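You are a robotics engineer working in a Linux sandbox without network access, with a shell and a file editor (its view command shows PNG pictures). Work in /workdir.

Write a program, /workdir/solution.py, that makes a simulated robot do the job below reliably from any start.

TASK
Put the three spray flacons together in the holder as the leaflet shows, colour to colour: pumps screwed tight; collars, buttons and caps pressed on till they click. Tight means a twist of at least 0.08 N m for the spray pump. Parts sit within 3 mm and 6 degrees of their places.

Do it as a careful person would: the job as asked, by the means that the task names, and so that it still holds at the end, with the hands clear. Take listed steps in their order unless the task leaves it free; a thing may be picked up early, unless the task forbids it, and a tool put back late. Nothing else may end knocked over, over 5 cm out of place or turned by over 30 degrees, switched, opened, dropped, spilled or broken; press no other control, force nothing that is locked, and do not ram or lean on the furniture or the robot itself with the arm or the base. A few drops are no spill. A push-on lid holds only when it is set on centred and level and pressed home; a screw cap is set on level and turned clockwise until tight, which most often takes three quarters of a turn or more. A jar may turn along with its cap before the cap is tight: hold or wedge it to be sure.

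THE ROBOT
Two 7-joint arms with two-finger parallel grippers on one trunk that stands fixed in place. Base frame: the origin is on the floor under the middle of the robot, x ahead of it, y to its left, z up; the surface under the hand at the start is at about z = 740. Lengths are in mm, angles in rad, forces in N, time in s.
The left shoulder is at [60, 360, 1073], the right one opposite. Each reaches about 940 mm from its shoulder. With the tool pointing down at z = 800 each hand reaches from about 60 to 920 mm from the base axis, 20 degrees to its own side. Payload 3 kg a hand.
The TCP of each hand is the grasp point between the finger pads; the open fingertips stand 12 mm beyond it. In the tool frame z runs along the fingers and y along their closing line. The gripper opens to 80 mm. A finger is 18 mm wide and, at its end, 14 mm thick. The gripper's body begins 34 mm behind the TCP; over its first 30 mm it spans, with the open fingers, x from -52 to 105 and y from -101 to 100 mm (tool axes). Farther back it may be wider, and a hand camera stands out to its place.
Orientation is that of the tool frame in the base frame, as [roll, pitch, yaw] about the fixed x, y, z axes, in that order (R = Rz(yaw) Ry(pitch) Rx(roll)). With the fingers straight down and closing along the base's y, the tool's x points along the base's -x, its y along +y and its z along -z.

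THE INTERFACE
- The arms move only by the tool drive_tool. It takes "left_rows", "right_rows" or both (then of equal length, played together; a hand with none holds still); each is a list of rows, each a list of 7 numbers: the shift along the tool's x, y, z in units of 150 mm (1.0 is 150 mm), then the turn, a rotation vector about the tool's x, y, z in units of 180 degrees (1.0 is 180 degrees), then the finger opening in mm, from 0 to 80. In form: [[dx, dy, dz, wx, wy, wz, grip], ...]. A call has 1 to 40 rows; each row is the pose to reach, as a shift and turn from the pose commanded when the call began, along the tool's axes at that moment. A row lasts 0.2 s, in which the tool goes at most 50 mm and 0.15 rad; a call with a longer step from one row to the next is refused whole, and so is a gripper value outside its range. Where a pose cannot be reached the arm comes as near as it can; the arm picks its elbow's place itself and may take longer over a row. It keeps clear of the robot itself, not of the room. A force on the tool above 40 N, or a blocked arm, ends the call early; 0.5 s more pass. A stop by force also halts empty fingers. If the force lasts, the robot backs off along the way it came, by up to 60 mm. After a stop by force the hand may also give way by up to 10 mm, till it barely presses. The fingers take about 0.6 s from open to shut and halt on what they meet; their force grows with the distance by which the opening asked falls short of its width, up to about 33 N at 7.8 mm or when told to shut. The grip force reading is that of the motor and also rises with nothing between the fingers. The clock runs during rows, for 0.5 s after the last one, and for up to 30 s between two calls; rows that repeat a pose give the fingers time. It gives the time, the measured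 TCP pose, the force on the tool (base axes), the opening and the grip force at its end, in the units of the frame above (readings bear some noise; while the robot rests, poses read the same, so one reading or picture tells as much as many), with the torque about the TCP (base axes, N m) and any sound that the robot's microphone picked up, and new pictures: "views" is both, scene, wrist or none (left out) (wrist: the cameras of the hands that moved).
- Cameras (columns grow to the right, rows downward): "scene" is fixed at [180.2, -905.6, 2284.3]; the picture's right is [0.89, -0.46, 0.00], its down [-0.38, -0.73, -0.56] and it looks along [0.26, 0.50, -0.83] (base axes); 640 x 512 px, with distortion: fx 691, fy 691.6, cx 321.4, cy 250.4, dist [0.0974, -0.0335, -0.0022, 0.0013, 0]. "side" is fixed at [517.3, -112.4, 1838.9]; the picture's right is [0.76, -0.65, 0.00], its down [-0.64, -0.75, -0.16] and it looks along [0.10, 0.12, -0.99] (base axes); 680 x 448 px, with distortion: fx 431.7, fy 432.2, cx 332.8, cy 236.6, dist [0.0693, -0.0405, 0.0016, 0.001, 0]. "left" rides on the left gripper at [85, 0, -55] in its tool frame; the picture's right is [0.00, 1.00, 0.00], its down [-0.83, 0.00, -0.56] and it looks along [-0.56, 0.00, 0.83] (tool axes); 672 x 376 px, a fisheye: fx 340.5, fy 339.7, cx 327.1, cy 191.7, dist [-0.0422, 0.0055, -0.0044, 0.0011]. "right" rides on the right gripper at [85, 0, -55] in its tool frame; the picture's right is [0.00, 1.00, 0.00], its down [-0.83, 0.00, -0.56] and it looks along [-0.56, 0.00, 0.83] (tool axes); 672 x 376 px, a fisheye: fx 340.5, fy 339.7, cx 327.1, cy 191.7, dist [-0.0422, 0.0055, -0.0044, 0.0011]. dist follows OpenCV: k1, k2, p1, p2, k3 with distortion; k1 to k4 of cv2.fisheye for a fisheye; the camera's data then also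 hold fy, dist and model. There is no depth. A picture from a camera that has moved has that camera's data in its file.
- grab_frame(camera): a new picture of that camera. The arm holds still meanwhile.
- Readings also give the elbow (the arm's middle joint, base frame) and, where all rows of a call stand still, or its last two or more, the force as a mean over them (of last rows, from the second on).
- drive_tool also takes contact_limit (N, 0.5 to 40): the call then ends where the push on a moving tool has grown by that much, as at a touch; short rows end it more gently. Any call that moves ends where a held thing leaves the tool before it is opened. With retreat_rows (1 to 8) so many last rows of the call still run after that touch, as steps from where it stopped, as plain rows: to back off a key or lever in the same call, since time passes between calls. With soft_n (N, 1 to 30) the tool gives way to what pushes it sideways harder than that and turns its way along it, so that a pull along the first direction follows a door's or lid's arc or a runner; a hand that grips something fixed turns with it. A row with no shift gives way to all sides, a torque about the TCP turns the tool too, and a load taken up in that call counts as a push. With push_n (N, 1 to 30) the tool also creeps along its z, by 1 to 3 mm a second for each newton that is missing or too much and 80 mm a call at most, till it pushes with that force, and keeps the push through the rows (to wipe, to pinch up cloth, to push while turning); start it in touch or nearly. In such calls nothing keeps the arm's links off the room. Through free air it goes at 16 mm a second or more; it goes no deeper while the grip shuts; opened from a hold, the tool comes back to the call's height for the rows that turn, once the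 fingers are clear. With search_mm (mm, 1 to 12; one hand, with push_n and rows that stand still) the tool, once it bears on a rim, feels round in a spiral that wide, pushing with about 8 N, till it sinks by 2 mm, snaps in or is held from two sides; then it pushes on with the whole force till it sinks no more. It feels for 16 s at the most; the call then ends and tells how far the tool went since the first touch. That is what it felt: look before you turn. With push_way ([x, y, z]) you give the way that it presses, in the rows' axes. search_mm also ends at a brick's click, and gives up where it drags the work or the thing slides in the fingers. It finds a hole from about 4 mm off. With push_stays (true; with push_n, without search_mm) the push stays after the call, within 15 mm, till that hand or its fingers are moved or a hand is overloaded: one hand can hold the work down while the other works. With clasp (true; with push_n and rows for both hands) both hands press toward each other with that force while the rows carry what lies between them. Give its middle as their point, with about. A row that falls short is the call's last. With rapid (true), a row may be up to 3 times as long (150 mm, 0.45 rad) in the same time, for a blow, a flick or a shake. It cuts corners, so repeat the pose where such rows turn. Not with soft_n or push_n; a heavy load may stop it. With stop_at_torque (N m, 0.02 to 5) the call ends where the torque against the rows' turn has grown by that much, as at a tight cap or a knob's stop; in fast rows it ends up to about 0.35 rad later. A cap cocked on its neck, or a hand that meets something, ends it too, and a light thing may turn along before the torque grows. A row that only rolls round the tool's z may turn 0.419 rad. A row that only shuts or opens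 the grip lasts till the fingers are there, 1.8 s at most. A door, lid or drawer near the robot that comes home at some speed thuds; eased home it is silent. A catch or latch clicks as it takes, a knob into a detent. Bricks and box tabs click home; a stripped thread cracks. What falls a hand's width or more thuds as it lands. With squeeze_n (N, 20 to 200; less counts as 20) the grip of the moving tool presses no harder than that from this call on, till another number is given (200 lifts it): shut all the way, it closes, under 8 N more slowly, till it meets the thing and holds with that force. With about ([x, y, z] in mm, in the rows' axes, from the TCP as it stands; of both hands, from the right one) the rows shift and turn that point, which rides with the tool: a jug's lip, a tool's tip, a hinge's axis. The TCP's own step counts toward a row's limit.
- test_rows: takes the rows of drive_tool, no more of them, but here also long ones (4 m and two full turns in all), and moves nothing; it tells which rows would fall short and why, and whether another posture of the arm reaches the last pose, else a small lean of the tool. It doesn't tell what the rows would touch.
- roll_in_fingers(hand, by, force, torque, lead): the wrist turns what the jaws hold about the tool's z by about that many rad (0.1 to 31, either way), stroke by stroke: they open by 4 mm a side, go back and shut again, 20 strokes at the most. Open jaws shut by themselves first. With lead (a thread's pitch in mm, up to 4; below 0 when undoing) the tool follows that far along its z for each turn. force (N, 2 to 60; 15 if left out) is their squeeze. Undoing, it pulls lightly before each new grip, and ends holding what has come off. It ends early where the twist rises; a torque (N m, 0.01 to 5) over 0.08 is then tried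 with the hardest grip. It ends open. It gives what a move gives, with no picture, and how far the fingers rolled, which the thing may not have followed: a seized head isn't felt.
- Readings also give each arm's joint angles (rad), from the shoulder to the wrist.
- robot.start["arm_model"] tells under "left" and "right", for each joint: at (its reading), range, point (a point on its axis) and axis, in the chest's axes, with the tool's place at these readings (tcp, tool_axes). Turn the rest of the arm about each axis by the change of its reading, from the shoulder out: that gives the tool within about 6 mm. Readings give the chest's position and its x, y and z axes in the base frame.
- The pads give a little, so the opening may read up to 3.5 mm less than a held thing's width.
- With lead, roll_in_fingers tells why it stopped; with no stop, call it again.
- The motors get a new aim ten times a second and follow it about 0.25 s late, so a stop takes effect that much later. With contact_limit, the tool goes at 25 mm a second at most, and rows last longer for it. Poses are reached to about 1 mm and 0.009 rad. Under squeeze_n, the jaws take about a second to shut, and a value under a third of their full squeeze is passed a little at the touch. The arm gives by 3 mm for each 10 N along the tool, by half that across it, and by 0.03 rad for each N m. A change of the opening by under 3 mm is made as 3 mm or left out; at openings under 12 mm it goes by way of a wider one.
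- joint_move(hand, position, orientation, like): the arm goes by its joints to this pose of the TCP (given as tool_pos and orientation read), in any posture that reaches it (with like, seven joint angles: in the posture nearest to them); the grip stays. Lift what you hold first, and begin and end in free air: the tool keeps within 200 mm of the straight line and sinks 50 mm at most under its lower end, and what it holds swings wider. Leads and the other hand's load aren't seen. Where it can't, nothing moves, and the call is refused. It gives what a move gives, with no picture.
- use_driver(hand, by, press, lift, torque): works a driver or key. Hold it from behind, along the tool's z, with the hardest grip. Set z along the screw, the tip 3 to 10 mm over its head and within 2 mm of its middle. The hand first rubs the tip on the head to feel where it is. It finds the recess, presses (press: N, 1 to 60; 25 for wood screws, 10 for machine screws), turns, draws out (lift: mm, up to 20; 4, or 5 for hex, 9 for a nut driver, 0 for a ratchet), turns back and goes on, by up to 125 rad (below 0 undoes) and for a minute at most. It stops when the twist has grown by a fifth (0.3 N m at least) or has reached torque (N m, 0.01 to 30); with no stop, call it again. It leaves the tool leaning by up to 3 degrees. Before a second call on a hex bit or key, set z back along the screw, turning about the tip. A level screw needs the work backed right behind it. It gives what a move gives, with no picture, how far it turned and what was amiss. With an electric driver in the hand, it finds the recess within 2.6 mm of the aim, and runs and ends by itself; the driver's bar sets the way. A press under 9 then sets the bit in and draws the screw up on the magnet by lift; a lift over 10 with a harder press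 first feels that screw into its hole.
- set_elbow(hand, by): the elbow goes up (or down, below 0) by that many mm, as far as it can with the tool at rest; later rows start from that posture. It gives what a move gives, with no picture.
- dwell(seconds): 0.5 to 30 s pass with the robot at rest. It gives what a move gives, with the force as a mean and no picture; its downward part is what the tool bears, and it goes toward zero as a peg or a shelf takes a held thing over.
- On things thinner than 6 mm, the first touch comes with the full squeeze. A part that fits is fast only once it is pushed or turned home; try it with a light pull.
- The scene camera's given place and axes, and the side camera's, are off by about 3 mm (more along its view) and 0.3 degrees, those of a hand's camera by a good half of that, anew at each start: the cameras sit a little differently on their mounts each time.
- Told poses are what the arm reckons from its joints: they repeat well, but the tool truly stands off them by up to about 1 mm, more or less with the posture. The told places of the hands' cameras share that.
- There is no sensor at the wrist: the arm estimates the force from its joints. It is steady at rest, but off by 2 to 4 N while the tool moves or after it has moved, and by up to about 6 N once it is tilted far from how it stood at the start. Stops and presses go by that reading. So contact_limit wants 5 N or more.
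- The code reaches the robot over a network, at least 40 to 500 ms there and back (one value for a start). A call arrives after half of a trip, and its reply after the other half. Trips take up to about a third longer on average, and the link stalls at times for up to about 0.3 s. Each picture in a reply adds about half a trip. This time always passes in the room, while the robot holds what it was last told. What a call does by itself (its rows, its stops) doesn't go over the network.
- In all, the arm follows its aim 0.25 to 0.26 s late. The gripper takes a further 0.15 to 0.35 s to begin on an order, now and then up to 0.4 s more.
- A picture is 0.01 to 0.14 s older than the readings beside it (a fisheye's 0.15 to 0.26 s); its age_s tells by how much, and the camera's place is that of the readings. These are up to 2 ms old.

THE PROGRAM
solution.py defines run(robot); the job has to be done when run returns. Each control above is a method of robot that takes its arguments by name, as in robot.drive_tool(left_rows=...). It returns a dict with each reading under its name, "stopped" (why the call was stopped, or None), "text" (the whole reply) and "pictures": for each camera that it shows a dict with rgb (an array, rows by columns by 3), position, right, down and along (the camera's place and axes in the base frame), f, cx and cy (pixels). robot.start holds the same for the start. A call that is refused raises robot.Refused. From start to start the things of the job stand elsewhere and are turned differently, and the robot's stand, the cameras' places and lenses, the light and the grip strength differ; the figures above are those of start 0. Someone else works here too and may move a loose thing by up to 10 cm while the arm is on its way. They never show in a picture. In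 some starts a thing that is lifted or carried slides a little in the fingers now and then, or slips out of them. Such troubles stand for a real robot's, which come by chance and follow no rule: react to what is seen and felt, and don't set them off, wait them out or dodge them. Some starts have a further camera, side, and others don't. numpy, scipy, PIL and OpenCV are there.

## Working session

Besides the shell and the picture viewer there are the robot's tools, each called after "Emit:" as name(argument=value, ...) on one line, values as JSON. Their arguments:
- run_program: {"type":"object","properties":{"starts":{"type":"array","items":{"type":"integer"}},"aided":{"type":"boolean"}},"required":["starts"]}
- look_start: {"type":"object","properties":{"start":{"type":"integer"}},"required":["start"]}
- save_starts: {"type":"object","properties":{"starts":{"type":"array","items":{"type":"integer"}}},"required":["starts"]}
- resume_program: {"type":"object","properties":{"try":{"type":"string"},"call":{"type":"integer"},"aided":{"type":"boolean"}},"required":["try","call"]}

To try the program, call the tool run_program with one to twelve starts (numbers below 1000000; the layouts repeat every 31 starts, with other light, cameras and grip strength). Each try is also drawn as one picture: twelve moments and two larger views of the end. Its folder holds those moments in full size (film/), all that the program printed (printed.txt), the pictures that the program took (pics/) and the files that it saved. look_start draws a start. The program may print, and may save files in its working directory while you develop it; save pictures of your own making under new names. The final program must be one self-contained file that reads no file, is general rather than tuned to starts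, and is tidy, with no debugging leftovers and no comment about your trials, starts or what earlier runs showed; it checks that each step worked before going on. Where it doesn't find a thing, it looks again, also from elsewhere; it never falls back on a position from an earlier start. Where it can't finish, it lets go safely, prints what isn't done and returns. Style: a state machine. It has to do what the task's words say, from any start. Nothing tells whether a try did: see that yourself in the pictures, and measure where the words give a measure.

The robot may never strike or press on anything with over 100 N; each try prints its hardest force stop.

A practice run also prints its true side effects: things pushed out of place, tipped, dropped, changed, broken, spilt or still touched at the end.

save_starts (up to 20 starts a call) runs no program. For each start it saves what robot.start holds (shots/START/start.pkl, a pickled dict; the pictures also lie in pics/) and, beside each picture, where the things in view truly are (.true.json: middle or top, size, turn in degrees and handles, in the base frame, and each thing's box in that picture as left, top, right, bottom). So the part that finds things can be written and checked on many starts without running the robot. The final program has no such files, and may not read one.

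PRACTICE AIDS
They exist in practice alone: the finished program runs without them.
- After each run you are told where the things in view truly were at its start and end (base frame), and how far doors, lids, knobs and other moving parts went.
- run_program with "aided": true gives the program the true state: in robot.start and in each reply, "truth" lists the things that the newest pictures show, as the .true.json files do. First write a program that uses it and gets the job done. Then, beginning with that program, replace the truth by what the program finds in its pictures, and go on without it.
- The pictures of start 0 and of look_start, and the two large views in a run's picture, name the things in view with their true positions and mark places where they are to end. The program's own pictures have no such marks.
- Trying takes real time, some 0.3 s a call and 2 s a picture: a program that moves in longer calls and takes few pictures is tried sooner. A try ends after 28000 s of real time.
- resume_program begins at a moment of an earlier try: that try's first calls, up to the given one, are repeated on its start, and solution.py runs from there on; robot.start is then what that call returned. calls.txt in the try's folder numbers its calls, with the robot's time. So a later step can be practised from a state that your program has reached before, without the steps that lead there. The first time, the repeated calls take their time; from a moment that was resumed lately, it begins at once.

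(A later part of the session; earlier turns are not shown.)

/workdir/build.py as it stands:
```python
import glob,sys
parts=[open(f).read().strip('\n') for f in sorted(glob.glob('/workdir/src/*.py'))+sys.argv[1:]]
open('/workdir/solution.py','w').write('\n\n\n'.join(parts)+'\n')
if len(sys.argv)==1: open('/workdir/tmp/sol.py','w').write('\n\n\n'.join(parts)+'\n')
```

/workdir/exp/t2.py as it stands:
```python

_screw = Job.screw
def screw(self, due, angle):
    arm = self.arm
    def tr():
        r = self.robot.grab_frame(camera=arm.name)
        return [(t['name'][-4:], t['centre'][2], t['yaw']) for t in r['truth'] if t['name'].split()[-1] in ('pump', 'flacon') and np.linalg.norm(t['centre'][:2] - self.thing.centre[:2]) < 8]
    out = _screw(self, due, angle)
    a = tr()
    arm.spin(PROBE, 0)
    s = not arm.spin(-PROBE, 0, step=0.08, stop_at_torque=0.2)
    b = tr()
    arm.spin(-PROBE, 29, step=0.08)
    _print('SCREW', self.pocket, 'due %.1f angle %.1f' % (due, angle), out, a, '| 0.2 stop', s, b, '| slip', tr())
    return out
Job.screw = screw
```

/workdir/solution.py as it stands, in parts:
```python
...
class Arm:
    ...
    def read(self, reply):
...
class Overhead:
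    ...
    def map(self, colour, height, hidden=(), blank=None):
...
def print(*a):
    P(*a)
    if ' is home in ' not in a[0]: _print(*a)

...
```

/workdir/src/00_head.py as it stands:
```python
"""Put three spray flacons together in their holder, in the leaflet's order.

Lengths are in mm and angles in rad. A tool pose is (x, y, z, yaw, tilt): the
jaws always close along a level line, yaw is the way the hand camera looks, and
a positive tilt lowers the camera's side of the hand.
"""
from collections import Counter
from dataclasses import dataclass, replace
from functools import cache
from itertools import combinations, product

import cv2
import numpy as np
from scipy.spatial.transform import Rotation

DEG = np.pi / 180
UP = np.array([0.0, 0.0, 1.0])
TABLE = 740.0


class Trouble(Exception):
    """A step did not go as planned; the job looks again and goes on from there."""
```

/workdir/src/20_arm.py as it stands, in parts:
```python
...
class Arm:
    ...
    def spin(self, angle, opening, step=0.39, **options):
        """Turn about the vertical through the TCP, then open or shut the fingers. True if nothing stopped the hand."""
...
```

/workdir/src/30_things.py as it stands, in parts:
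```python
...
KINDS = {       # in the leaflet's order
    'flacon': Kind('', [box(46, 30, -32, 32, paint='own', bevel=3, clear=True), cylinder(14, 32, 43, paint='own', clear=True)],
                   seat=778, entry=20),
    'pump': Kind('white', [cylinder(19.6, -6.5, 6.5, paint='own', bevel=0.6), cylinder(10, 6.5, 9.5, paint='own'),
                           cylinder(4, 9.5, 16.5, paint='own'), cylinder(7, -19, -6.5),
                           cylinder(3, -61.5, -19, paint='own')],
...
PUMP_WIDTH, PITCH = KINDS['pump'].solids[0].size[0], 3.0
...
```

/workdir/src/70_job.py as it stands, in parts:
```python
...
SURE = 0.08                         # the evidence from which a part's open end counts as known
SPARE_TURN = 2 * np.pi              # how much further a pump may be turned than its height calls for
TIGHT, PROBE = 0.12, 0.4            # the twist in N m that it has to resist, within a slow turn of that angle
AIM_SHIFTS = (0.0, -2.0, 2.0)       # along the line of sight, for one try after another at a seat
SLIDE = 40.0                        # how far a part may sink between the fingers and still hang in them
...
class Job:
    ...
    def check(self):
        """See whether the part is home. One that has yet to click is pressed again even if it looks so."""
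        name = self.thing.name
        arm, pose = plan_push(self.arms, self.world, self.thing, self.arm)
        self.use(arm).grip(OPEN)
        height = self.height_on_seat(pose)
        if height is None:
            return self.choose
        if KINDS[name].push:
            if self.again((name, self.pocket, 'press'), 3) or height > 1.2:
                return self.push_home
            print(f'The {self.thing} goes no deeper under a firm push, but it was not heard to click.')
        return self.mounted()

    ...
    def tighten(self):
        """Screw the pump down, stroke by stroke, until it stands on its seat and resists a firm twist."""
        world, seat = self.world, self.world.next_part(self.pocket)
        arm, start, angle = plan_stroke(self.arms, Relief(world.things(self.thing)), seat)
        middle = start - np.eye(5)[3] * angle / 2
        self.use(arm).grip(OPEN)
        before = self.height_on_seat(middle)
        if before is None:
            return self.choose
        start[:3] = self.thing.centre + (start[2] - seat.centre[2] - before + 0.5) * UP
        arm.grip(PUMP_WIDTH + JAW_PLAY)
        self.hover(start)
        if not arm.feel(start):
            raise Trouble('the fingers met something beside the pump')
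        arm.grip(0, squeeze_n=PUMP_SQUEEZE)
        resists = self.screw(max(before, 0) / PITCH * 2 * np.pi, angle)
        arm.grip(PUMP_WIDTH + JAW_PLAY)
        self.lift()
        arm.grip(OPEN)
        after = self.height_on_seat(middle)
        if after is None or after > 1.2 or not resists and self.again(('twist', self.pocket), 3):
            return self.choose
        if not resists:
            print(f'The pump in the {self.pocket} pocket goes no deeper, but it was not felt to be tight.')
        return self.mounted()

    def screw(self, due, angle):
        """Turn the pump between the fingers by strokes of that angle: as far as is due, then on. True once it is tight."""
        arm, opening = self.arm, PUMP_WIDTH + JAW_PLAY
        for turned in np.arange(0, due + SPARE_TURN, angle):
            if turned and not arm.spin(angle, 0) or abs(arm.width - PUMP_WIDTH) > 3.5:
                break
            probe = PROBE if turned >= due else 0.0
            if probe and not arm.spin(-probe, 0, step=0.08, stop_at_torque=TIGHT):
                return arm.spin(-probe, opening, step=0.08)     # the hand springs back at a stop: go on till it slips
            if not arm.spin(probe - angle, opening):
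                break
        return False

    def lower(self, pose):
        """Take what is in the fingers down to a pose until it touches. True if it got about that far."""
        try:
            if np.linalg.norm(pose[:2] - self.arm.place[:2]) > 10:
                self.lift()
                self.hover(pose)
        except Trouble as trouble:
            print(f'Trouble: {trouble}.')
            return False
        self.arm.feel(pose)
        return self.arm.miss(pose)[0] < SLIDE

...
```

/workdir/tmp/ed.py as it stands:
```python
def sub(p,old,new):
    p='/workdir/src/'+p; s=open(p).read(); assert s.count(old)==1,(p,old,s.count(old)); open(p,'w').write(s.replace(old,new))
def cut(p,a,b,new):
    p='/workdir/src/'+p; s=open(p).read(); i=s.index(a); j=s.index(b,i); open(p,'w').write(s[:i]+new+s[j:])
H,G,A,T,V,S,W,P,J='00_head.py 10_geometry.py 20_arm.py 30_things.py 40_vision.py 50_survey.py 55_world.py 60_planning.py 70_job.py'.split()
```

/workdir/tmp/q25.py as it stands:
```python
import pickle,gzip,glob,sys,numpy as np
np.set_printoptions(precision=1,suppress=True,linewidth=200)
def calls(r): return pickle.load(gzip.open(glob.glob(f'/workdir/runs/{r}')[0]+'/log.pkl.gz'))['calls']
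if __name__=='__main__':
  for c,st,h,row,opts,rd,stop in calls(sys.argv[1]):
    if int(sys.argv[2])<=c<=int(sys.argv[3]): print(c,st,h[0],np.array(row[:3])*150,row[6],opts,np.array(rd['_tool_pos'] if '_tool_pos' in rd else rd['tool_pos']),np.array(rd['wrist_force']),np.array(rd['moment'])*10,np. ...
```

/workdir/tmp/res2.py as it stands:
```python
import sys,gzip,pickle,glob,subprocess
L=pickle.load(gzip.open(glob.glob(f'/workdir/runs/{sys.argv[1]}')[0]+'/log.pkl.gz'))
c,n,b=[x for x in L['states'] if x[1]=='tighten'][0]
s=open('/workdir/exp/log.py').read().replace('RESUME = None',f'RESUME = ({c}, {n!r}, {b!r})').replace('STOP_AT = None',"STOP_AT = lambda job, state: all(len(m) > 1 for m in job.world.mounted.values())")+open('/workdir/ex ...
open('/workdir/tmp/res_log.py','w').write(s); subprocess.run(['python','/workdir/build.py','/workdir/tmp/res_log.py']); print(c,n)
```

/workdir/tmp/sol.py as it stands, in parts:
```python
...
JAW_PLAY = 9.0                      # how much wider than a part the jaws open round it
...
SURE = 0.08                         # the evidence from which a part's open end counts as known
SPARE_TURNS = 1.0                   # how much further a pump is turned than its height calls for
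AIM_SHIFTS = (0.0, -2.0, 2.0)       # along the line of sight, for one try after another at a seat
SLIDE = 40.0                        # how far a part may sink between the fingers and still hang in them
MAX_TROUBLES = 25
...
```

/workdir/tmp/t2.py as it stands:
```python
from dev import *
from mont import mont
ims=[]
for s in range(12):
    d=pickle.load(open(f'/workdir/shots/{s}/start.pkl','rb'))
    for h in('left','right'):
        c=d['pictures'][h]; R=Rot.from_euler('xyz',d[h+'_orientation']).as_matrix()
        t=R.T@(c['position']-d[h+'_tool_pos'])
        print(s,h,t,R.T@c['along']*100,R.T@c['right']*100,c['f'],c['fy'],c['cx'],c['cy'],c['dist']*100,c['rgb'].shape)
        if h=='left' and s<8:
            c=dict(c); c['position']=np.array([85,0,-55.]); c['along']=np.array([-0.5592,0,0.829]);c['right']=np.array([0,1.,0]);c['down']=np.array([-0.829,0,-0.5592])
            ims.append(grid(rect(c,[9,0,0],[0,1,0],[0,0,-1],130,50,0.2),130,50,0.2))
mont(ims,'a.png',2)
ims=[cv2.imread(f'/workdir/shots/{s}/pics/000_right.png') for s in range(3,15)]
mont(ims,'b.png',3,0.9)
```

Emit:
resume_program(try="024_start27", call=120, aided=true)

```text
start 27: the program ran to its end; ended at 574 s after 154 calls; force stops 0; side effects: none; picture: runs/029_start27/film.png
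truly, at the start (base frame, mm): flacon holder middle [794.0, 34.0, 753.0], turned 95.0 degrees; red flacon middle [674.0, 254.0, 783.0], turned -17.0 degrees; green flacon middle [748.0, 365.0, 783.0], turned -106.0 degrees; blue flacon middle [663.0, 369.0, 783.0], turned 169.0 degrees; spray pump middle [811.0, 420.0, 790.0], turned -89.0 degrees; gold collar middle [596.0, -141.0, 748.0], turned 11.0 degrees; black push button middle [857.0, -138.0, 747.0], turned -78.0 degrees; red flacon cap middle [586.0, -265.0, 761.0], turned -28.0 degrees; spray pump middle [812.0, 350.0, 790.0], turned -89.0 degrees; gold collar middle [689.0, -414.0, 754.0], turned -52.0 degrees; black push button middle [690.0, -198.0, 753.0], turned -161.0 degrees; green flacon cap middle [797.0, -320.0, 761.0], turned 150.0 degrees; spray pump middle [813.0, 280.0, 790.0], turned -89.0 degrees; gold collar middle [567.0, -408.0, 754.0], turned 92.0 degrees; black push button middle [816.0, -145.0, 747.0], turned 137.0 degrees; blue flacon cap middle [623.0, -261.0, 761.0], turned 174.0 degrees
truly, at the end (base frame, mm): flacon holder middle [794.0, 34.0, 753.0], turned 95.0 degrees; red flacon middle [796.0, -41.0, 783.0], turned -87.0 degrees; green flacon middle [790.0, 33.0, 783.0], turned -87.0 degrees; blue flacon middle [783.0, 108.0, 783.0], turned 93.0 degrees; spray pump middle [796.0, -41.0, 796.0], turned -28.0 degrees; gold collar middle [596.0, -141.0, 748.0], turned 11.0 degrees; black push button middle [857.0, -138.0, 747.0], turned -78.0 degrees; red flacon cap middle [586.0, -265.0, 761.0], turned -28.0 degrees; spray pump middle [790.0, 33.0, 795.0], turned -117.0 degrees; gold collar middle [689.0, -414.0, 754.0], turned -52.0 degrees; black push button middle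 [690.0, -198.0, 753.0], turned -161.0 degrees; green flacon cap middle [797.0, -320.0, 761.0], turned 150.0 degrees; spray pump middle [783.0, 108.0, 795.0], turned 142.0 degrees; gold collar middle [567.0, -408.0, 754.0], turned 92.0 degrees; black push button middle [816.0, -145.0, 747.0], turned 137.0 degrees; blue flacon cap middle [623.0, -261.0, 761.0], turned 174.0 degrees
SCREW red due 9.7 angle 1.6 True [('acon', 783.0, -86.0), ('pump', 796.0, 7.0)] | 0.2 stop True [('acon', 784.0, -85.0), ('pump', 796.0, -5.0)] | slip [('acon', 783.0, -87.0), ('pump', 796.0, -28.0)]
SCREW green due 11.2 angle 1.6 True [('acon', 783.0, -87.0), ('pump', 795.0, -117.0)] | 0.2 stop True [('acon', 784.0, -84.0), ('pump', 795.0, -114.0)] | slip [('acon', 783.0, -87.0), ('pump', 795.0, -117.0)]
SCREW blue due 10.8 angle 3.1 True [('acon', 783.0, 93.0), ('pump', 795.0, 142.0)] | 0.2 stop True [('acon', 784.0, 94.0), ('pump', 796.0, 143.0)] | slip [('acon', 783.0, 93.0), ('pump', 795.0, 142.0)]
```

```bash
cd /workdir && sed -n 1,45p runs/029_start27/log.txt | cut -c1-190; cd tmp; python q25.py 029_start27 128 152 | cut -c1-200
```

```text
[120 0] TIGHTEN red white pump j3 -0.3
[120 0]   stroke right (796.7 -40.5 825.9 | 80 18) 90.0
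[126 239]   holder [793.9  33.8 739.2] 94.5 sc0.64 moved [-1.4 -0.9 -1. ]  ERR[-0.1 -0.2 -0.8] tilt0
[126 239]   seen white pump [795.3 -40.8 821.8] ax[0. 0. 1.] sc0.62 ce0.00 moved [-2.   0.1 -1.7]  ERR[-0.7  0.2 -1.7] tilt0
[126 239]   HEIGHT 4.63
[127 242]     r 1  -> [769.1 -21.2 889.4] F [0.4 1.3 0.6] Mz -0.06 w 28.8  
[129 247]     r 11 contac=7.0 -> [795.4 -40.4 825.5] F [-0.6 -0.4  0. ] Mz 0.08 w 28.8  
[130 249]     r 1 squeez=28.0 -> [795.4 -40.3 825.4] F [-0.4 -0.3 -0.1] Mz 0.07 w 19.0  
[131 252]     r 14  -> [795.  -40.  825.6] F [ 1.1  0.6 -0.4] Mz -0.09 w 29.0  
[132 257]     r 14  -> [795.7 -40.5 825.3] F [ 0.1 -0.3 -0.4] Mz 0.12 w 19.0  
[133 261]     r 14  -> [795.5 -39.4 826. ] F [-0.1  1.   0.2] Mz -0.13 w 29.0  
[134 265]     r 14  -> [795.4 -40.9 825.4] F [-0.6  1.   0.8] Mz -0.16 w 19.0  
[135 269]     r 14  -> [795.2 -40.3 825.9] F [0.2 1.1 1.1] Mz -0.06 w 29.0  
[136 273]     r 14  -> [795.5 -40.7 825.4] F [ 0.6  0.3 -0.6] Mz -0.16 w 19.0  
[137 276]     r 14  -> [795.6 -40.4 825.7] F [0.2 1.3 0.2] Mz -0.28 w 29.0  
[138 281]     r 14  -> [795.5 -40.5 824.9] F [-0.1  0.8  0.4] Mz -0.38 w 19.0  
[139 284]     r 14  -> [795.7 -40.1 825.1] F [-0.9  0.7  0.8] Mz 0.0 w 29.0  
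[140 289]     r 14  -> [795.6 -40.8 825.7] F [0.1 1.3 0. ] Mz -0.19 w 19.0  
[141 293]     r 14  -> [795.8 -39.9 825.5] F [ 0.1  1.3 -0.9] Mz -0.13 w 29.0  
[142 297]     r 14  -> [795.7 -40.8 825. ] F [0.8 0.6 0.1] Mz -0.17 w 19.0  
[143 300]     r 14  -> [796.1 -40.2 825.3] F [-0.7  2.7  0.4] Mz -0.12 w 29.0  
[144 305]     r 14  -> [795.4 -40.7 825.2] F [-1.2  0.2  0.5] Mz -0.15 w 19.0  
[145 307]     r 7 stop_a=0.12 -> [795.5 -40.9 825.2] F [-0.8  0.5  0.1] Mz -0.19 w 18.8 STOP  the torque grew by the amount asked; the commanded pose is now the me 
[146 309]     r 7  -> [795.4 -40.7 825.2] F [0.2 1.2 0.4] Mz -0.03 w 28.8  
[148 311]     r 5  -> [795.4 -40.9 825.1] F [1.1 1.8 0.8] Mz -0.24 w 19.0  
[149 313]     r 7 stop_a=0.2 -> [795.2 -40.6 825. ] F [0.4 0.3 0.6] Mz -0.28 w 19.0 STOP  the torque grew by the amount asked; the commanded pose is now the me 
[151 315]     r 7  -> [795.2 -41.4 824.8] F [0.4 0.6 0.7] Mz -0.31 w 29.0  
[153 316]     r 1  -> [795.2 -41.4 824.7] F [0.  0.8 0.8] Mz -0.32 w 29.0  
[155 320]     r 1  -> [794.8 -40.9 862.8] F [0.9 1.5 0.1] Mz -0.11 w 80.0  
[159 324]   holder [793.9  33.8 739.3] 94.6 sc0.60 moved [-0.   0.   0.1]  ERR[-0.1 -0.2 -0.7] tilt0
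[159 324]   seen white pump [794.4 -41.3 816.7] ax[0. 0. 1.] sc0.65 ce0.00 moved [-1.  -0.6 -5.1]  ERR[-1.6 -0.3 -1.8] tilt0
[159 324]   HEIGHT -0.55
[159 324] The white pump is home in the red pocket.
[159 324]   plan left (812.2 349.8 820.9 | 0 12) -> (788.9 33.4 826.4 | -25 12) w20 cost 0.8  1.4s
[159 324] APPROACH green white pump j3 0.3
[166 339]   seen white pump [811.3 350.1 812.8] ax[0. 0. 1.] sc0.75 ce0.00 moved [-0.9  0.3  1. ]  ERR[-0.7  0.1  0.3] tilt0
[166 339]   plan left (811.3 350.1 821.9 | 0 12) -> (788.9 33.4 826.4 | -25 12) w20 cost 0.8  1.5s
[166 339] PICK green white pump j3 0.2
[169 347]     l 10 contac=7.0 -> [811.2 349.5 822.5] F [ 0.1  2.6 -0.4] Mz -0.09 w 28.5  
[170 349]     l 1 squeez=28.0 -> [811.7 350.5 822.2] F [-0.9  0.9  0.1] Mz -0.09 w 18.8  
[172 352] AIM green white pump j3 0.2
[176 358]   holder [795.2  34.6 739.9] 94.6 sc0.68 moved [1.3 0.8 0.6]  ERR[ 1.2  0.6 -0.1] tilt0
[176 358]   in hand white pump [ 2.4 -0.   9. ] ax[-0.21  0.01 -0.98] sc0.70 ce0.00 shift [ 0.  -0.  -0.1] turn [ 0.1 -0.  -0. ]
[176 358]   placing (790.5 34.0 827.1 | -25 12) goal [790.1  34.2 817.7] base-pocket [-0.2 -0.1]
[176 358] MOUNT green white pump j3 0.3
128 tighten r [ -0.6 -30.9  32.6] 28.6 {} [795.2 -40.1 858.8] [-1.1  0.7  0. ] [-3.4 -0.7  0.4] [180.   18.  -99.8] 28.8 0.1 
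129 tighten r [10.6 -0.1 31.5] 28.6 {'contact_limit': 7.0} [795.4 -40.4 825.5] [-0.6 -0.4  0. ] [ 0.  -0.8  0.8] [-180.    18.  -100.4] 28.8 0.1 
130 tighten r [0. 0. 0.] 0.0 {'squeeze_n': 28.0} [795.4 -40.3 825.4] [-0.4 -0.3 -0.1] [-0.1 -0.5  0.7] [-180.    18.  -100.4] 19.0 26.4 
131 tighten r [0. 0. 0.] 28.6 {} [795.  -40.  825.6] [ 1.1  0.6 -0.4] [-0.5  0.5 -0.9] [179.9  18.2 169.4] 29.0 0.1 
132 tighten r [0. 0. 0.] 0.0 {} [795.7 -40.5 825.3] [ 0.1 -0.3 -0.4] [1.4 0.2 1.2] [-180.    18.2 -100.5] 19.0 26.1 
133 tighten r [0. 0. 0.] 28.6 {} [795.5 -39.4 826. ] [-0.1  1.   0.2] [-1.1  2.3 -1.3] [179.9  18.  169.4] 29.0 0.0 
134 tighten r [0. 0. 0.] 0.0 {} [795.4 -40.9 825.4] [-0.6  1.   0.8] [-1.5 -1.  -1.6] [-179.9   18.  -100.4] 19.0 25.8 
135 tighten r [0. 0. 0.] 28.6 {} [795.2 -40.3 825.9] [0.2 1.1 1.1] [-0.5  3.5 -0.6] [179.9  18.  169.5] 29.0 0.0 
136 tighten r [0. 0. 0.] 0.0 {} [795.5 -40.7 825.4] [ 0.6  0.3 -0.6] [-1.8 -0.4 -1.6] [ 179.8   18.1 -100.3] 19.0 26.2 
137 tighten r [0. 0. 0.] 28.6 {} [795.6 -40.4 825.7] [0.2 1.3 0.2] [ 0.   1.4 -2.8] [180.   18.2 169.4] 29.0 0.0 
138 tighten r [0. 0. 0.] 0.0 {} [795.5 -40.5 824.9] [-0.1  0.8  0.4] [-4.   0.5 -3.8] [ 179.7   18.3 -100.5] 19.0 26.2 
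139 tighten r [0. 0. 0.] 28.6 {} [795.7 -40.1 825.1] [-0.9  0.7  0.8] [-1.9 -1.3  0. ] [-179.8   18.3  169.7] 29.0 0.2 
140 tighten r [0. 0. 0.] 0.0 {} [795.6 -40.8 825.7] [0.1 1.3 0. ] [-2.6  0.6 -1.9] [-179.9   18.2 -100.1] 19.0 25.7 
141 tighten r [0. 0. 0.] 28.6 {} [795.8 -39.9 825.5] [ 0.1  1.3 -0.9] [-2.1  0.  -1.3] [-179.8   18.1  169.5] 29.0 0.1 
142 tighten r [0. 0. 0.] 0.0 {} [795.7 -40.8 825. ] [0.8 0.6 0.1] [-2.5  0.  -1.7] [-180.    18.2 -100.3] 19.0 26.3 
143 tighten r [0. 0. 0.] 28.6 {} [796.1 -40.2 825.3] [-0.7  2.7  0.4] [-2.  -1.2 -1.2] [179.9  18.3 169.3] 29.0 0.0 
144 tighten r [0. 0. 0.] 0.0 {} [795.4 -40.7 825.2] [-1.2  0.2  0.5] [-3.  -1.8 -1.5] [-179.8   18.1 -100.3] 19.0 26.2 
145 tighten r [0. 0. 0.] 0.0 {'stop_at_torque': 0.12} [795.5 -40.9 825.2] [-0.8  0.5  0.1] [-2.2 -1.3 -1.9] [ 180.    18.1 -114.8] 18.8 26.1 d pose is now the measured one
146 tighten r [0. 0. 0.] 28.6 {} [795.4 -40.7 825.2] [0.2 1.2 0.4] [-2.8  0.5 -0.3] [ 179.9   18.2 -137.8] 28.8 0.1 
148 tighten r [0. 0. 0.] 0.0 {} [795.4 -40.9 825.1] [1.1 1.8 0.8] [-2.4  0.7 -2.4] [ 179.8   17.9 -114.8] 19.0 26.0 
149 tighten r [0. 0. 0.] 0.0 {'stop_at_torque': 0.2} [795.2 -40.6 825. ] [0.4 0.3 0.6] [-1.   1.4 -2.8] [ 179.9   17.9 -127. ] 19.0 25.9 d pose is now the measured one
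151 tighten r [0. 0. 0.] 29.0 {} [795.2 -41.4 824.8] [0.4 0.6 0.7] [-2.6  1.7 -3.1] [-180.    17.9 -150.1] 29.0 0.0 
```

```bash
cd /workdir/tmp && cat > e_t.py <<'E'
from ed import *
sub(J, '''SPARE_TURN = 2 * np.pi              # how much further a pump may be turned than its height calls for
TIGHT, PROBE = 0.12, 0.4            # the twist in N m that it has to resist, within a slow turn of that angle
''', '''SPARE_TURNS = 1.0                   # how much further a pump is turned than its height calls for
TIGHT, PROBE = 0.12, 0.4            # the twist in N m that it then has to resist, within a slow turn of that angle
''')
sub(J, '''        resists = self.screw(max(before, 0) / PITCH * 2 * np.pi, angle)
''', '''        resists = self.screw(max(before, 0) / PITCH + SPARE_TURNS, angle)
''')
cut(J, '''    def screw(self''', '''    def lower(self''', '''    def screw(self, turns, angle):
        """Turn the pump between the fingers that far, by strokes of that angle. True if it resists the last one."""
        arm, opening = self.arm, PUMP_WIDTH + JAW_PLAY
        for _ in range(int(np.ceil(turns * 2 * np.pi / angle)) - 1):
            if not (abs(arm.width - PUMP_WIDTH) < 3.5 and arm.spin(-angle, opening) and arm.spin(angle, 0)):
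                return False
        resists = not arm.spin(-PROBE, 0, step=0.08, stop_at_torque=TIGHT)
        return arm.spin(PROBE - angle, opening) and resists     # the hand springs back at a stop, so it turns on till it slips

''')
E
python e_t.py && cd .. && grep -h -A6 "stroke " runs/02[47]_*/log.txt | grep HEIGHT | awk '{print $4}' | sort -n | tr '\n' ' '
```

```text
-0.57 3.76 4.15 4.17 4.48 4.49 4.67 4.71 4.74 4.75 4.77 4.82 4.85 4.88 4.91 4.92 4.93 4.93 4.94 4.97 5.01 5.1 5.11 5.11 5.16 5.16 5.17 5.17 5.19 5.2 5.21 5.22 5.22 5.26 5.29 5.29 5.32 5.33 5.33 5.34 5.35 5.35 5.36 5.38 5.39 5.39 5.42 5.45 5.46 5.5 5.5 5.52 5.54 5.56 5.59 5.65 5.66 5.69 5.73 5.73 5.75 5.82 5.85 5.89 5.94 6.18 6.24 
```

```bash
cd /workdir/tmp && cat > e_t.py <<'E'
from ed import *
sub(J, '''SPARE_TURNS = 1.0                   # how much further a pump is turned than its height calls for
''', '''FLUSH = 1.2                         # the height over its seat within which a part looks home
SPARE_TURNS = 1.0                   # how much further a pump is turned than its thread calls for
''')
sub(J, '''self.screw(max(before, 0) / PITCH + SPARE_TURNS, angle)''', '''self.screw(SPARE_TURNS + (KINDS['pump'].perch / PITCH if before > FLUSH else 0), angle)''')
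sub(J, '''after > 1.2 or not resists''', '''after > FLUSH or not resists''')
sub(J, '''or height > 1.2:''', '''or height > FLUSH:''')
E
python e_t.py && cd .. && sed -n '/def tighten/,/def lower/p' src/70_job.py && python tmp/res2.py 024_start27
```

```text
    def tighten(self):
        """Screw the pump down, stroke by stroke, until it stands on its seat and resists a firm twist."""
        world, seat = self.world, self.world.next_part(self.pocket)
        arm, start, angle = plan_stroke(self.arms, Relief(world.things(self.thing)), seat)
        middle = start - np.eye(5)[3] * angle / 2
        self.use(arm).grip(OPEN)
        before = self.height_on_seat(middle)
        if before is None:
            return self.choose
        start[:3] = self.thing.centre + (start[2] - seat.centre[2] - before + 0.5) * UP
        arm.grip(PUMP_WIDTH + JAW_PLAY)
        self.hover(start)
        if not arm.feel(start):
            raise Trouble('the fingers met something beside the pump')
        arm.grip(0, squeeze_n=PUMP_SQUEEZE)
        resists = self.screw(SPARE_TURNS + (KINDS['pump'].perch / PITCH if before > FLUSH else 0), angle)
        arm.grip(PUMP_WIDTH + JAW_PLAY)
        self.lift()
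        arm.grip(OPEN)
        after = self.height_on_seat(middle)
        if after is None or after > FLUSH or not resists and self.again(('twist', self.pocket), 3):
            return self.choose
        if not resists:
            print(f'The pump in the {self.pocket} pocket goes no deeper, but it was not felt to be tight.')
        return self.mounted()

    def screw(self, turns, angle):
        """Turn the pump between the fingers that far, by strokes of that angle. True if it resists the last one."""
        arm, opening = self.arm, PUMP_WIDTH + JAW_PLAY
        for _ in range(int(np.ceil(turns * 2 * np.pi / angle)) - 1):
            if not (abs(arm.width - PUMP_WIDTH) < 3.5 and arm.spin(-angle, opening) and arm.spin(angle, 0)):
                return False
        resists = not arm.spin(-PROBE, 0, step=0.08, stop_at_torque=TIGHT)
        return arm.spin(PROBE - angle, opening) and resists     # the hand springs back at a stop, so it turns on till it slips

    def lower(self, pose):
120 tighten
```

Emit:
resume_program(try="024_start27", call=120, aided=true)

```text
start 27: the program ran to its end; ended at 641 s after 170 calls; force stops 0; side effects: none; picture: runs/030_start27/film.png
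truly, at the start (base frame, mm): flacon holder middle [794.0, 34.0, 753.0], turned 95.0 degrees; red flacon middle [674.0, 254.0, 783.0], turned -17.0 degrees; green flacon middle [748.0, 365.0, 783.0], turned -106.0 degrees; blue flacon middle [663.0, 369.0, 783.0], turned 169.0 degrees; spray pump middle [811.0, 420.0, 790.0], turned -89.0 degrees; gold collar middle [596.0, -141.0, 748.0], turned 11.0 degrees; black push button middle [857.0, -138.0, 747.0], turned -78.0 degrees; red flacon cap middle [586.0, -265.0, 761.0], turned -28.0 degrees; spray pump middle [812.0, 350.0, 790.0], turned -89.0 degrees; gold collar middle [689.0, -414.0, 754.0], turned -52.0 degrees; black push button middle [690.0, -198.0, 753.0], turned -161.0 degrees; green flacon cap middle [797.0, -320.0, 761.0], turned 150.0 degrees; spray pump middle [813.0, 280.0, 790.0], turned -89.0 degrees; gold collar middle [567.0, -408.0, 754.0], turned 92.0 degrees; black push button middle [816.0, -145.0, 747.0], turned 137.0 degrees; blue flacon cap middle [623.0, -261.0, 761.0], turned 174.0 degrees
truly, at the end (base frame, mm): flacon holder middle [795.0, 34.0, 753.0], turned 95.0 degrees; red flacon middle [795.0, -42.0, 783.0], turned -85.0 degrees; green flacon middle [790.0, 33.0, 783.0], turned -87.0 degrees; blue flacon middle [783.0, 108.0, 783.0], turned 93.0 degrees; spray pump middle [795.0, -42.0, 795.0], turned -43.0 degrees; gold collar middle [596.0, -141.0, 748.0], turned 11.0 degrees; black push button middle [857.0, -138.0, 747.0], turned -78.0 degrees; red flacon cap middle [586.0, -265.0, 761.0], turned -28.0 degrees; spray pump middle [790.0, 33.0, 795.0], turned -116.0 degrees; gold collar middle [689.0, -414.0, 754.0], turned -52.0 degrees; black push button middle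 [690.0, -198.0, 753.0], turned -161.0 degrees; green flacon cap middle [797.0, -320.0, 761.0], turned 150.0 degrees; spray pump middle [783.0, 108.0, 795.0], turned 138.0 degrees; gold collar middle [567.0, -408.0, 754.0], turned 92.0 degrees; black push button middle [816.0, -145.0, 747.0], turned 137.0 degrees; blue flacon cap middle [623.0, -261.0, 761.0], turned 174.0 degrees
SCREW red due 2.8 angle 1.6 True [('acon', 783.0, -87.0), ('pump', 795.0, -44.0)] | 0.2 stop True [('acon', 784.0, -84.0), ('pump', 795.0, -42.0)] | slip [('acon', 783.0, -85.0), ('pump', 795.0, -43.0)]
SCREW green due 2.8 angle 1.6 True [('acon', 783.0, -87.0), ('pump', 795.0, -116.0)] | 0.2 stop True [('acon', 784.0, -84.0), ('pump', 795.0, -113.0)] | slip [('acon', 783.0, -87.0), ('pump', 795.0, -116.0)]
SCREW blue due 2.8 angle 3.1 True [('acon', 783.0, 93.0), ('pump', 795.0, 138.0)] | 0.2 stop True [('acon', 784.0, 96.0), ('pump', 796.0, 140.0)] | slip [('acon', 783.0, 93.0), ('pump', 795.0, 138.0)]
```

```bash
cd /workdir && python build.py && python - <<'E'
import ast,re,collections
s=open('solution.py').read(); t=ast.parse(s)
words=collections.Counter(re.findall(r'[A-Za-z_]\w*',s))
defs=set()
for n in ast.walk(t):
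    if isinstance(n,(ast.FunctionDef,ast.ClassDef)): defs.add(n.name)
    if isinstance(n,ast.Name) and isinstance(n.ctx,ast.Store): defs.add(n.id)
    if isinstance(n,ast.Attribute) and isinstance(n.ctx,ast.Store): defs.add(n.attr)
    if isinstance(n,ast.alias): defs.add((n.asname or n.name).split('.')[0])
print('once:',[d for d in defs if words[d]<2])
for f in ast.walk(t):
    if isinstance(f,ast.FunctionDef):
        st={n.id for n in ast.walk(f) if isinstance(n,ast.Name) and isinstance(n.ctx,ast.Store)}|{a.arg for a in f.args.args}
        ld={n.id for n in ast.walk(f) if isinstance(n,ast.Name) and isinstance(n.ctx,ast.Load)}
        if st-ld-{'_','self'}: print(f.name,st-ld-{'_','self'})
print(len(s.splitlines()),max(map(len,s.splitlines())), [w for w in ('truth','open(','pickle','start0','debug','TODO','trial') if w in s])
E
grep -n "#" solution.py | grep -v "^[0-9]*:# ---" | cut -c1-170 | head -70
```

```text
once: ['__getitem__', '__post_init__', '__str__']
best_matches {'total'}
1760 132 []
92:MAX_STRETCH, EASY_STRETCH = 718.0, 706.0    # shoulder to wrist
94:GIVE_UP, GIVE_OUT = 0.75, 0.11      # mm by which an outstretched arm yields to each newton from below
97:TOUCH = 7.0                         # the force at which a feeling move ends
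109:        self.clicks = 0             # catches heard to take, less those heard to let go
121:        self.lag = np.zeros(3)      # how far the commanded place is taken to lie from the measured one
263:    paint: str = ''                 # what its outline is told by: a colour, 'own' or '' for none
294:    score: float = 0.0              # how well the last pictures bore its outline out, from 0 to 1
295:    certainty: float = 0.0          # the evidence that its open end is where its axes say
321:    colour: str                     # '' if it has the colour of its pocket
323:    seat: float                     # the height of that middle when the part is home
324:    entry: float                    # how far above that it meets the rim that it has to pass
325:    perch: float = 0.0              # how far above that it rests until it is pressed or screwed home
326:    mouth: float = 0.0              # how wide the opening at its lower end is
327:    push: float = 0.0               # the force with which it is pressed
328:    creep: float = 0.0              # how far the fingers may slide down it meanwhile
332:KINDS = {       # in the leaflet's order
414:GLARE = 0.3                         # px
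499:        if colour == 'white':       # in shade it may be darker than what is behind it
633:            inside = view.brightness(hole, 50 if mouth > 5 else 30)     # a small hole need not fill the spot
800:SURELY, PLAINLY, BARELY = 0.72, 0.5, 0.36       # scores from which a thing counts as seen
801:UPRIGHT = 0.12                      # the evidence that it takes to believe that a part stands on its head
956:JAW_PLAY = 9.0                      # how much wider than a part the jaws open round it
958:REGRIP = 4.0                        # what a further carry costs
959:DROP = 2.5                          # how far over the table the fingers may have to let a part go
960:LOW_TILTS = -42 * DEG, 26 * DEG     # the tilts between which the hand clears the table with a small part on it
961:CLOSE, NEAR, WIDE = 1.5, 6.0, 16.0  # the margins by which things are widened in the relief
1175:    seat: Thing                     # where the part is to end; None if it is only in the way
1211:    sag = np.clip(thing.centre - settled.centre, -1.5, 1.5)     # an arm stands a little off its told height
1265:        costs = costs + 0.5 * (np.abs(poses[..., 4]) > DEG)     # an upright hand may turn faster
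1321:SURVEYS = (     # places of the left hand, mirrored for the right, and the tilt in degrees
1325:SURE = 0.08                         # the evidence from which a part's open end counts as known
1326:FLUSH = 1.2                         # the height over its seat within which a part looks home
1327:SPARE_TURNS = 1.0                   # how much further a pump is turned than its thread calls for
1328:TIGHT, PROBE = 0.12, 0.4            # the twist in N m that it then has to resist, within a slow turn of that angle
1329:AIM_SHIFTS = (0.0, -2.0, 2.0)       # along the line of sight, for one try after another at a seat
1330:SLIDE = 40.0                        # how far a part may sink between the fingers and still hang in them
1342:        self.pocket = None          # the pocket, and
1343:        self.thing = None           # the loose part, that the present step is about
1345:        self.held = None            # the part in the hand, in the tool's frame
1363:    # ------------------------------------------------------------ moving and looking
1452:    # ------------------------------------------------------------ states
1515:        for _, thing in pairs:      # to be sought afresh
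1715:        return arm.spin(PROBE - angle, opening) and resists     # the hand springs back at a stop, so it turns on till it slips
```

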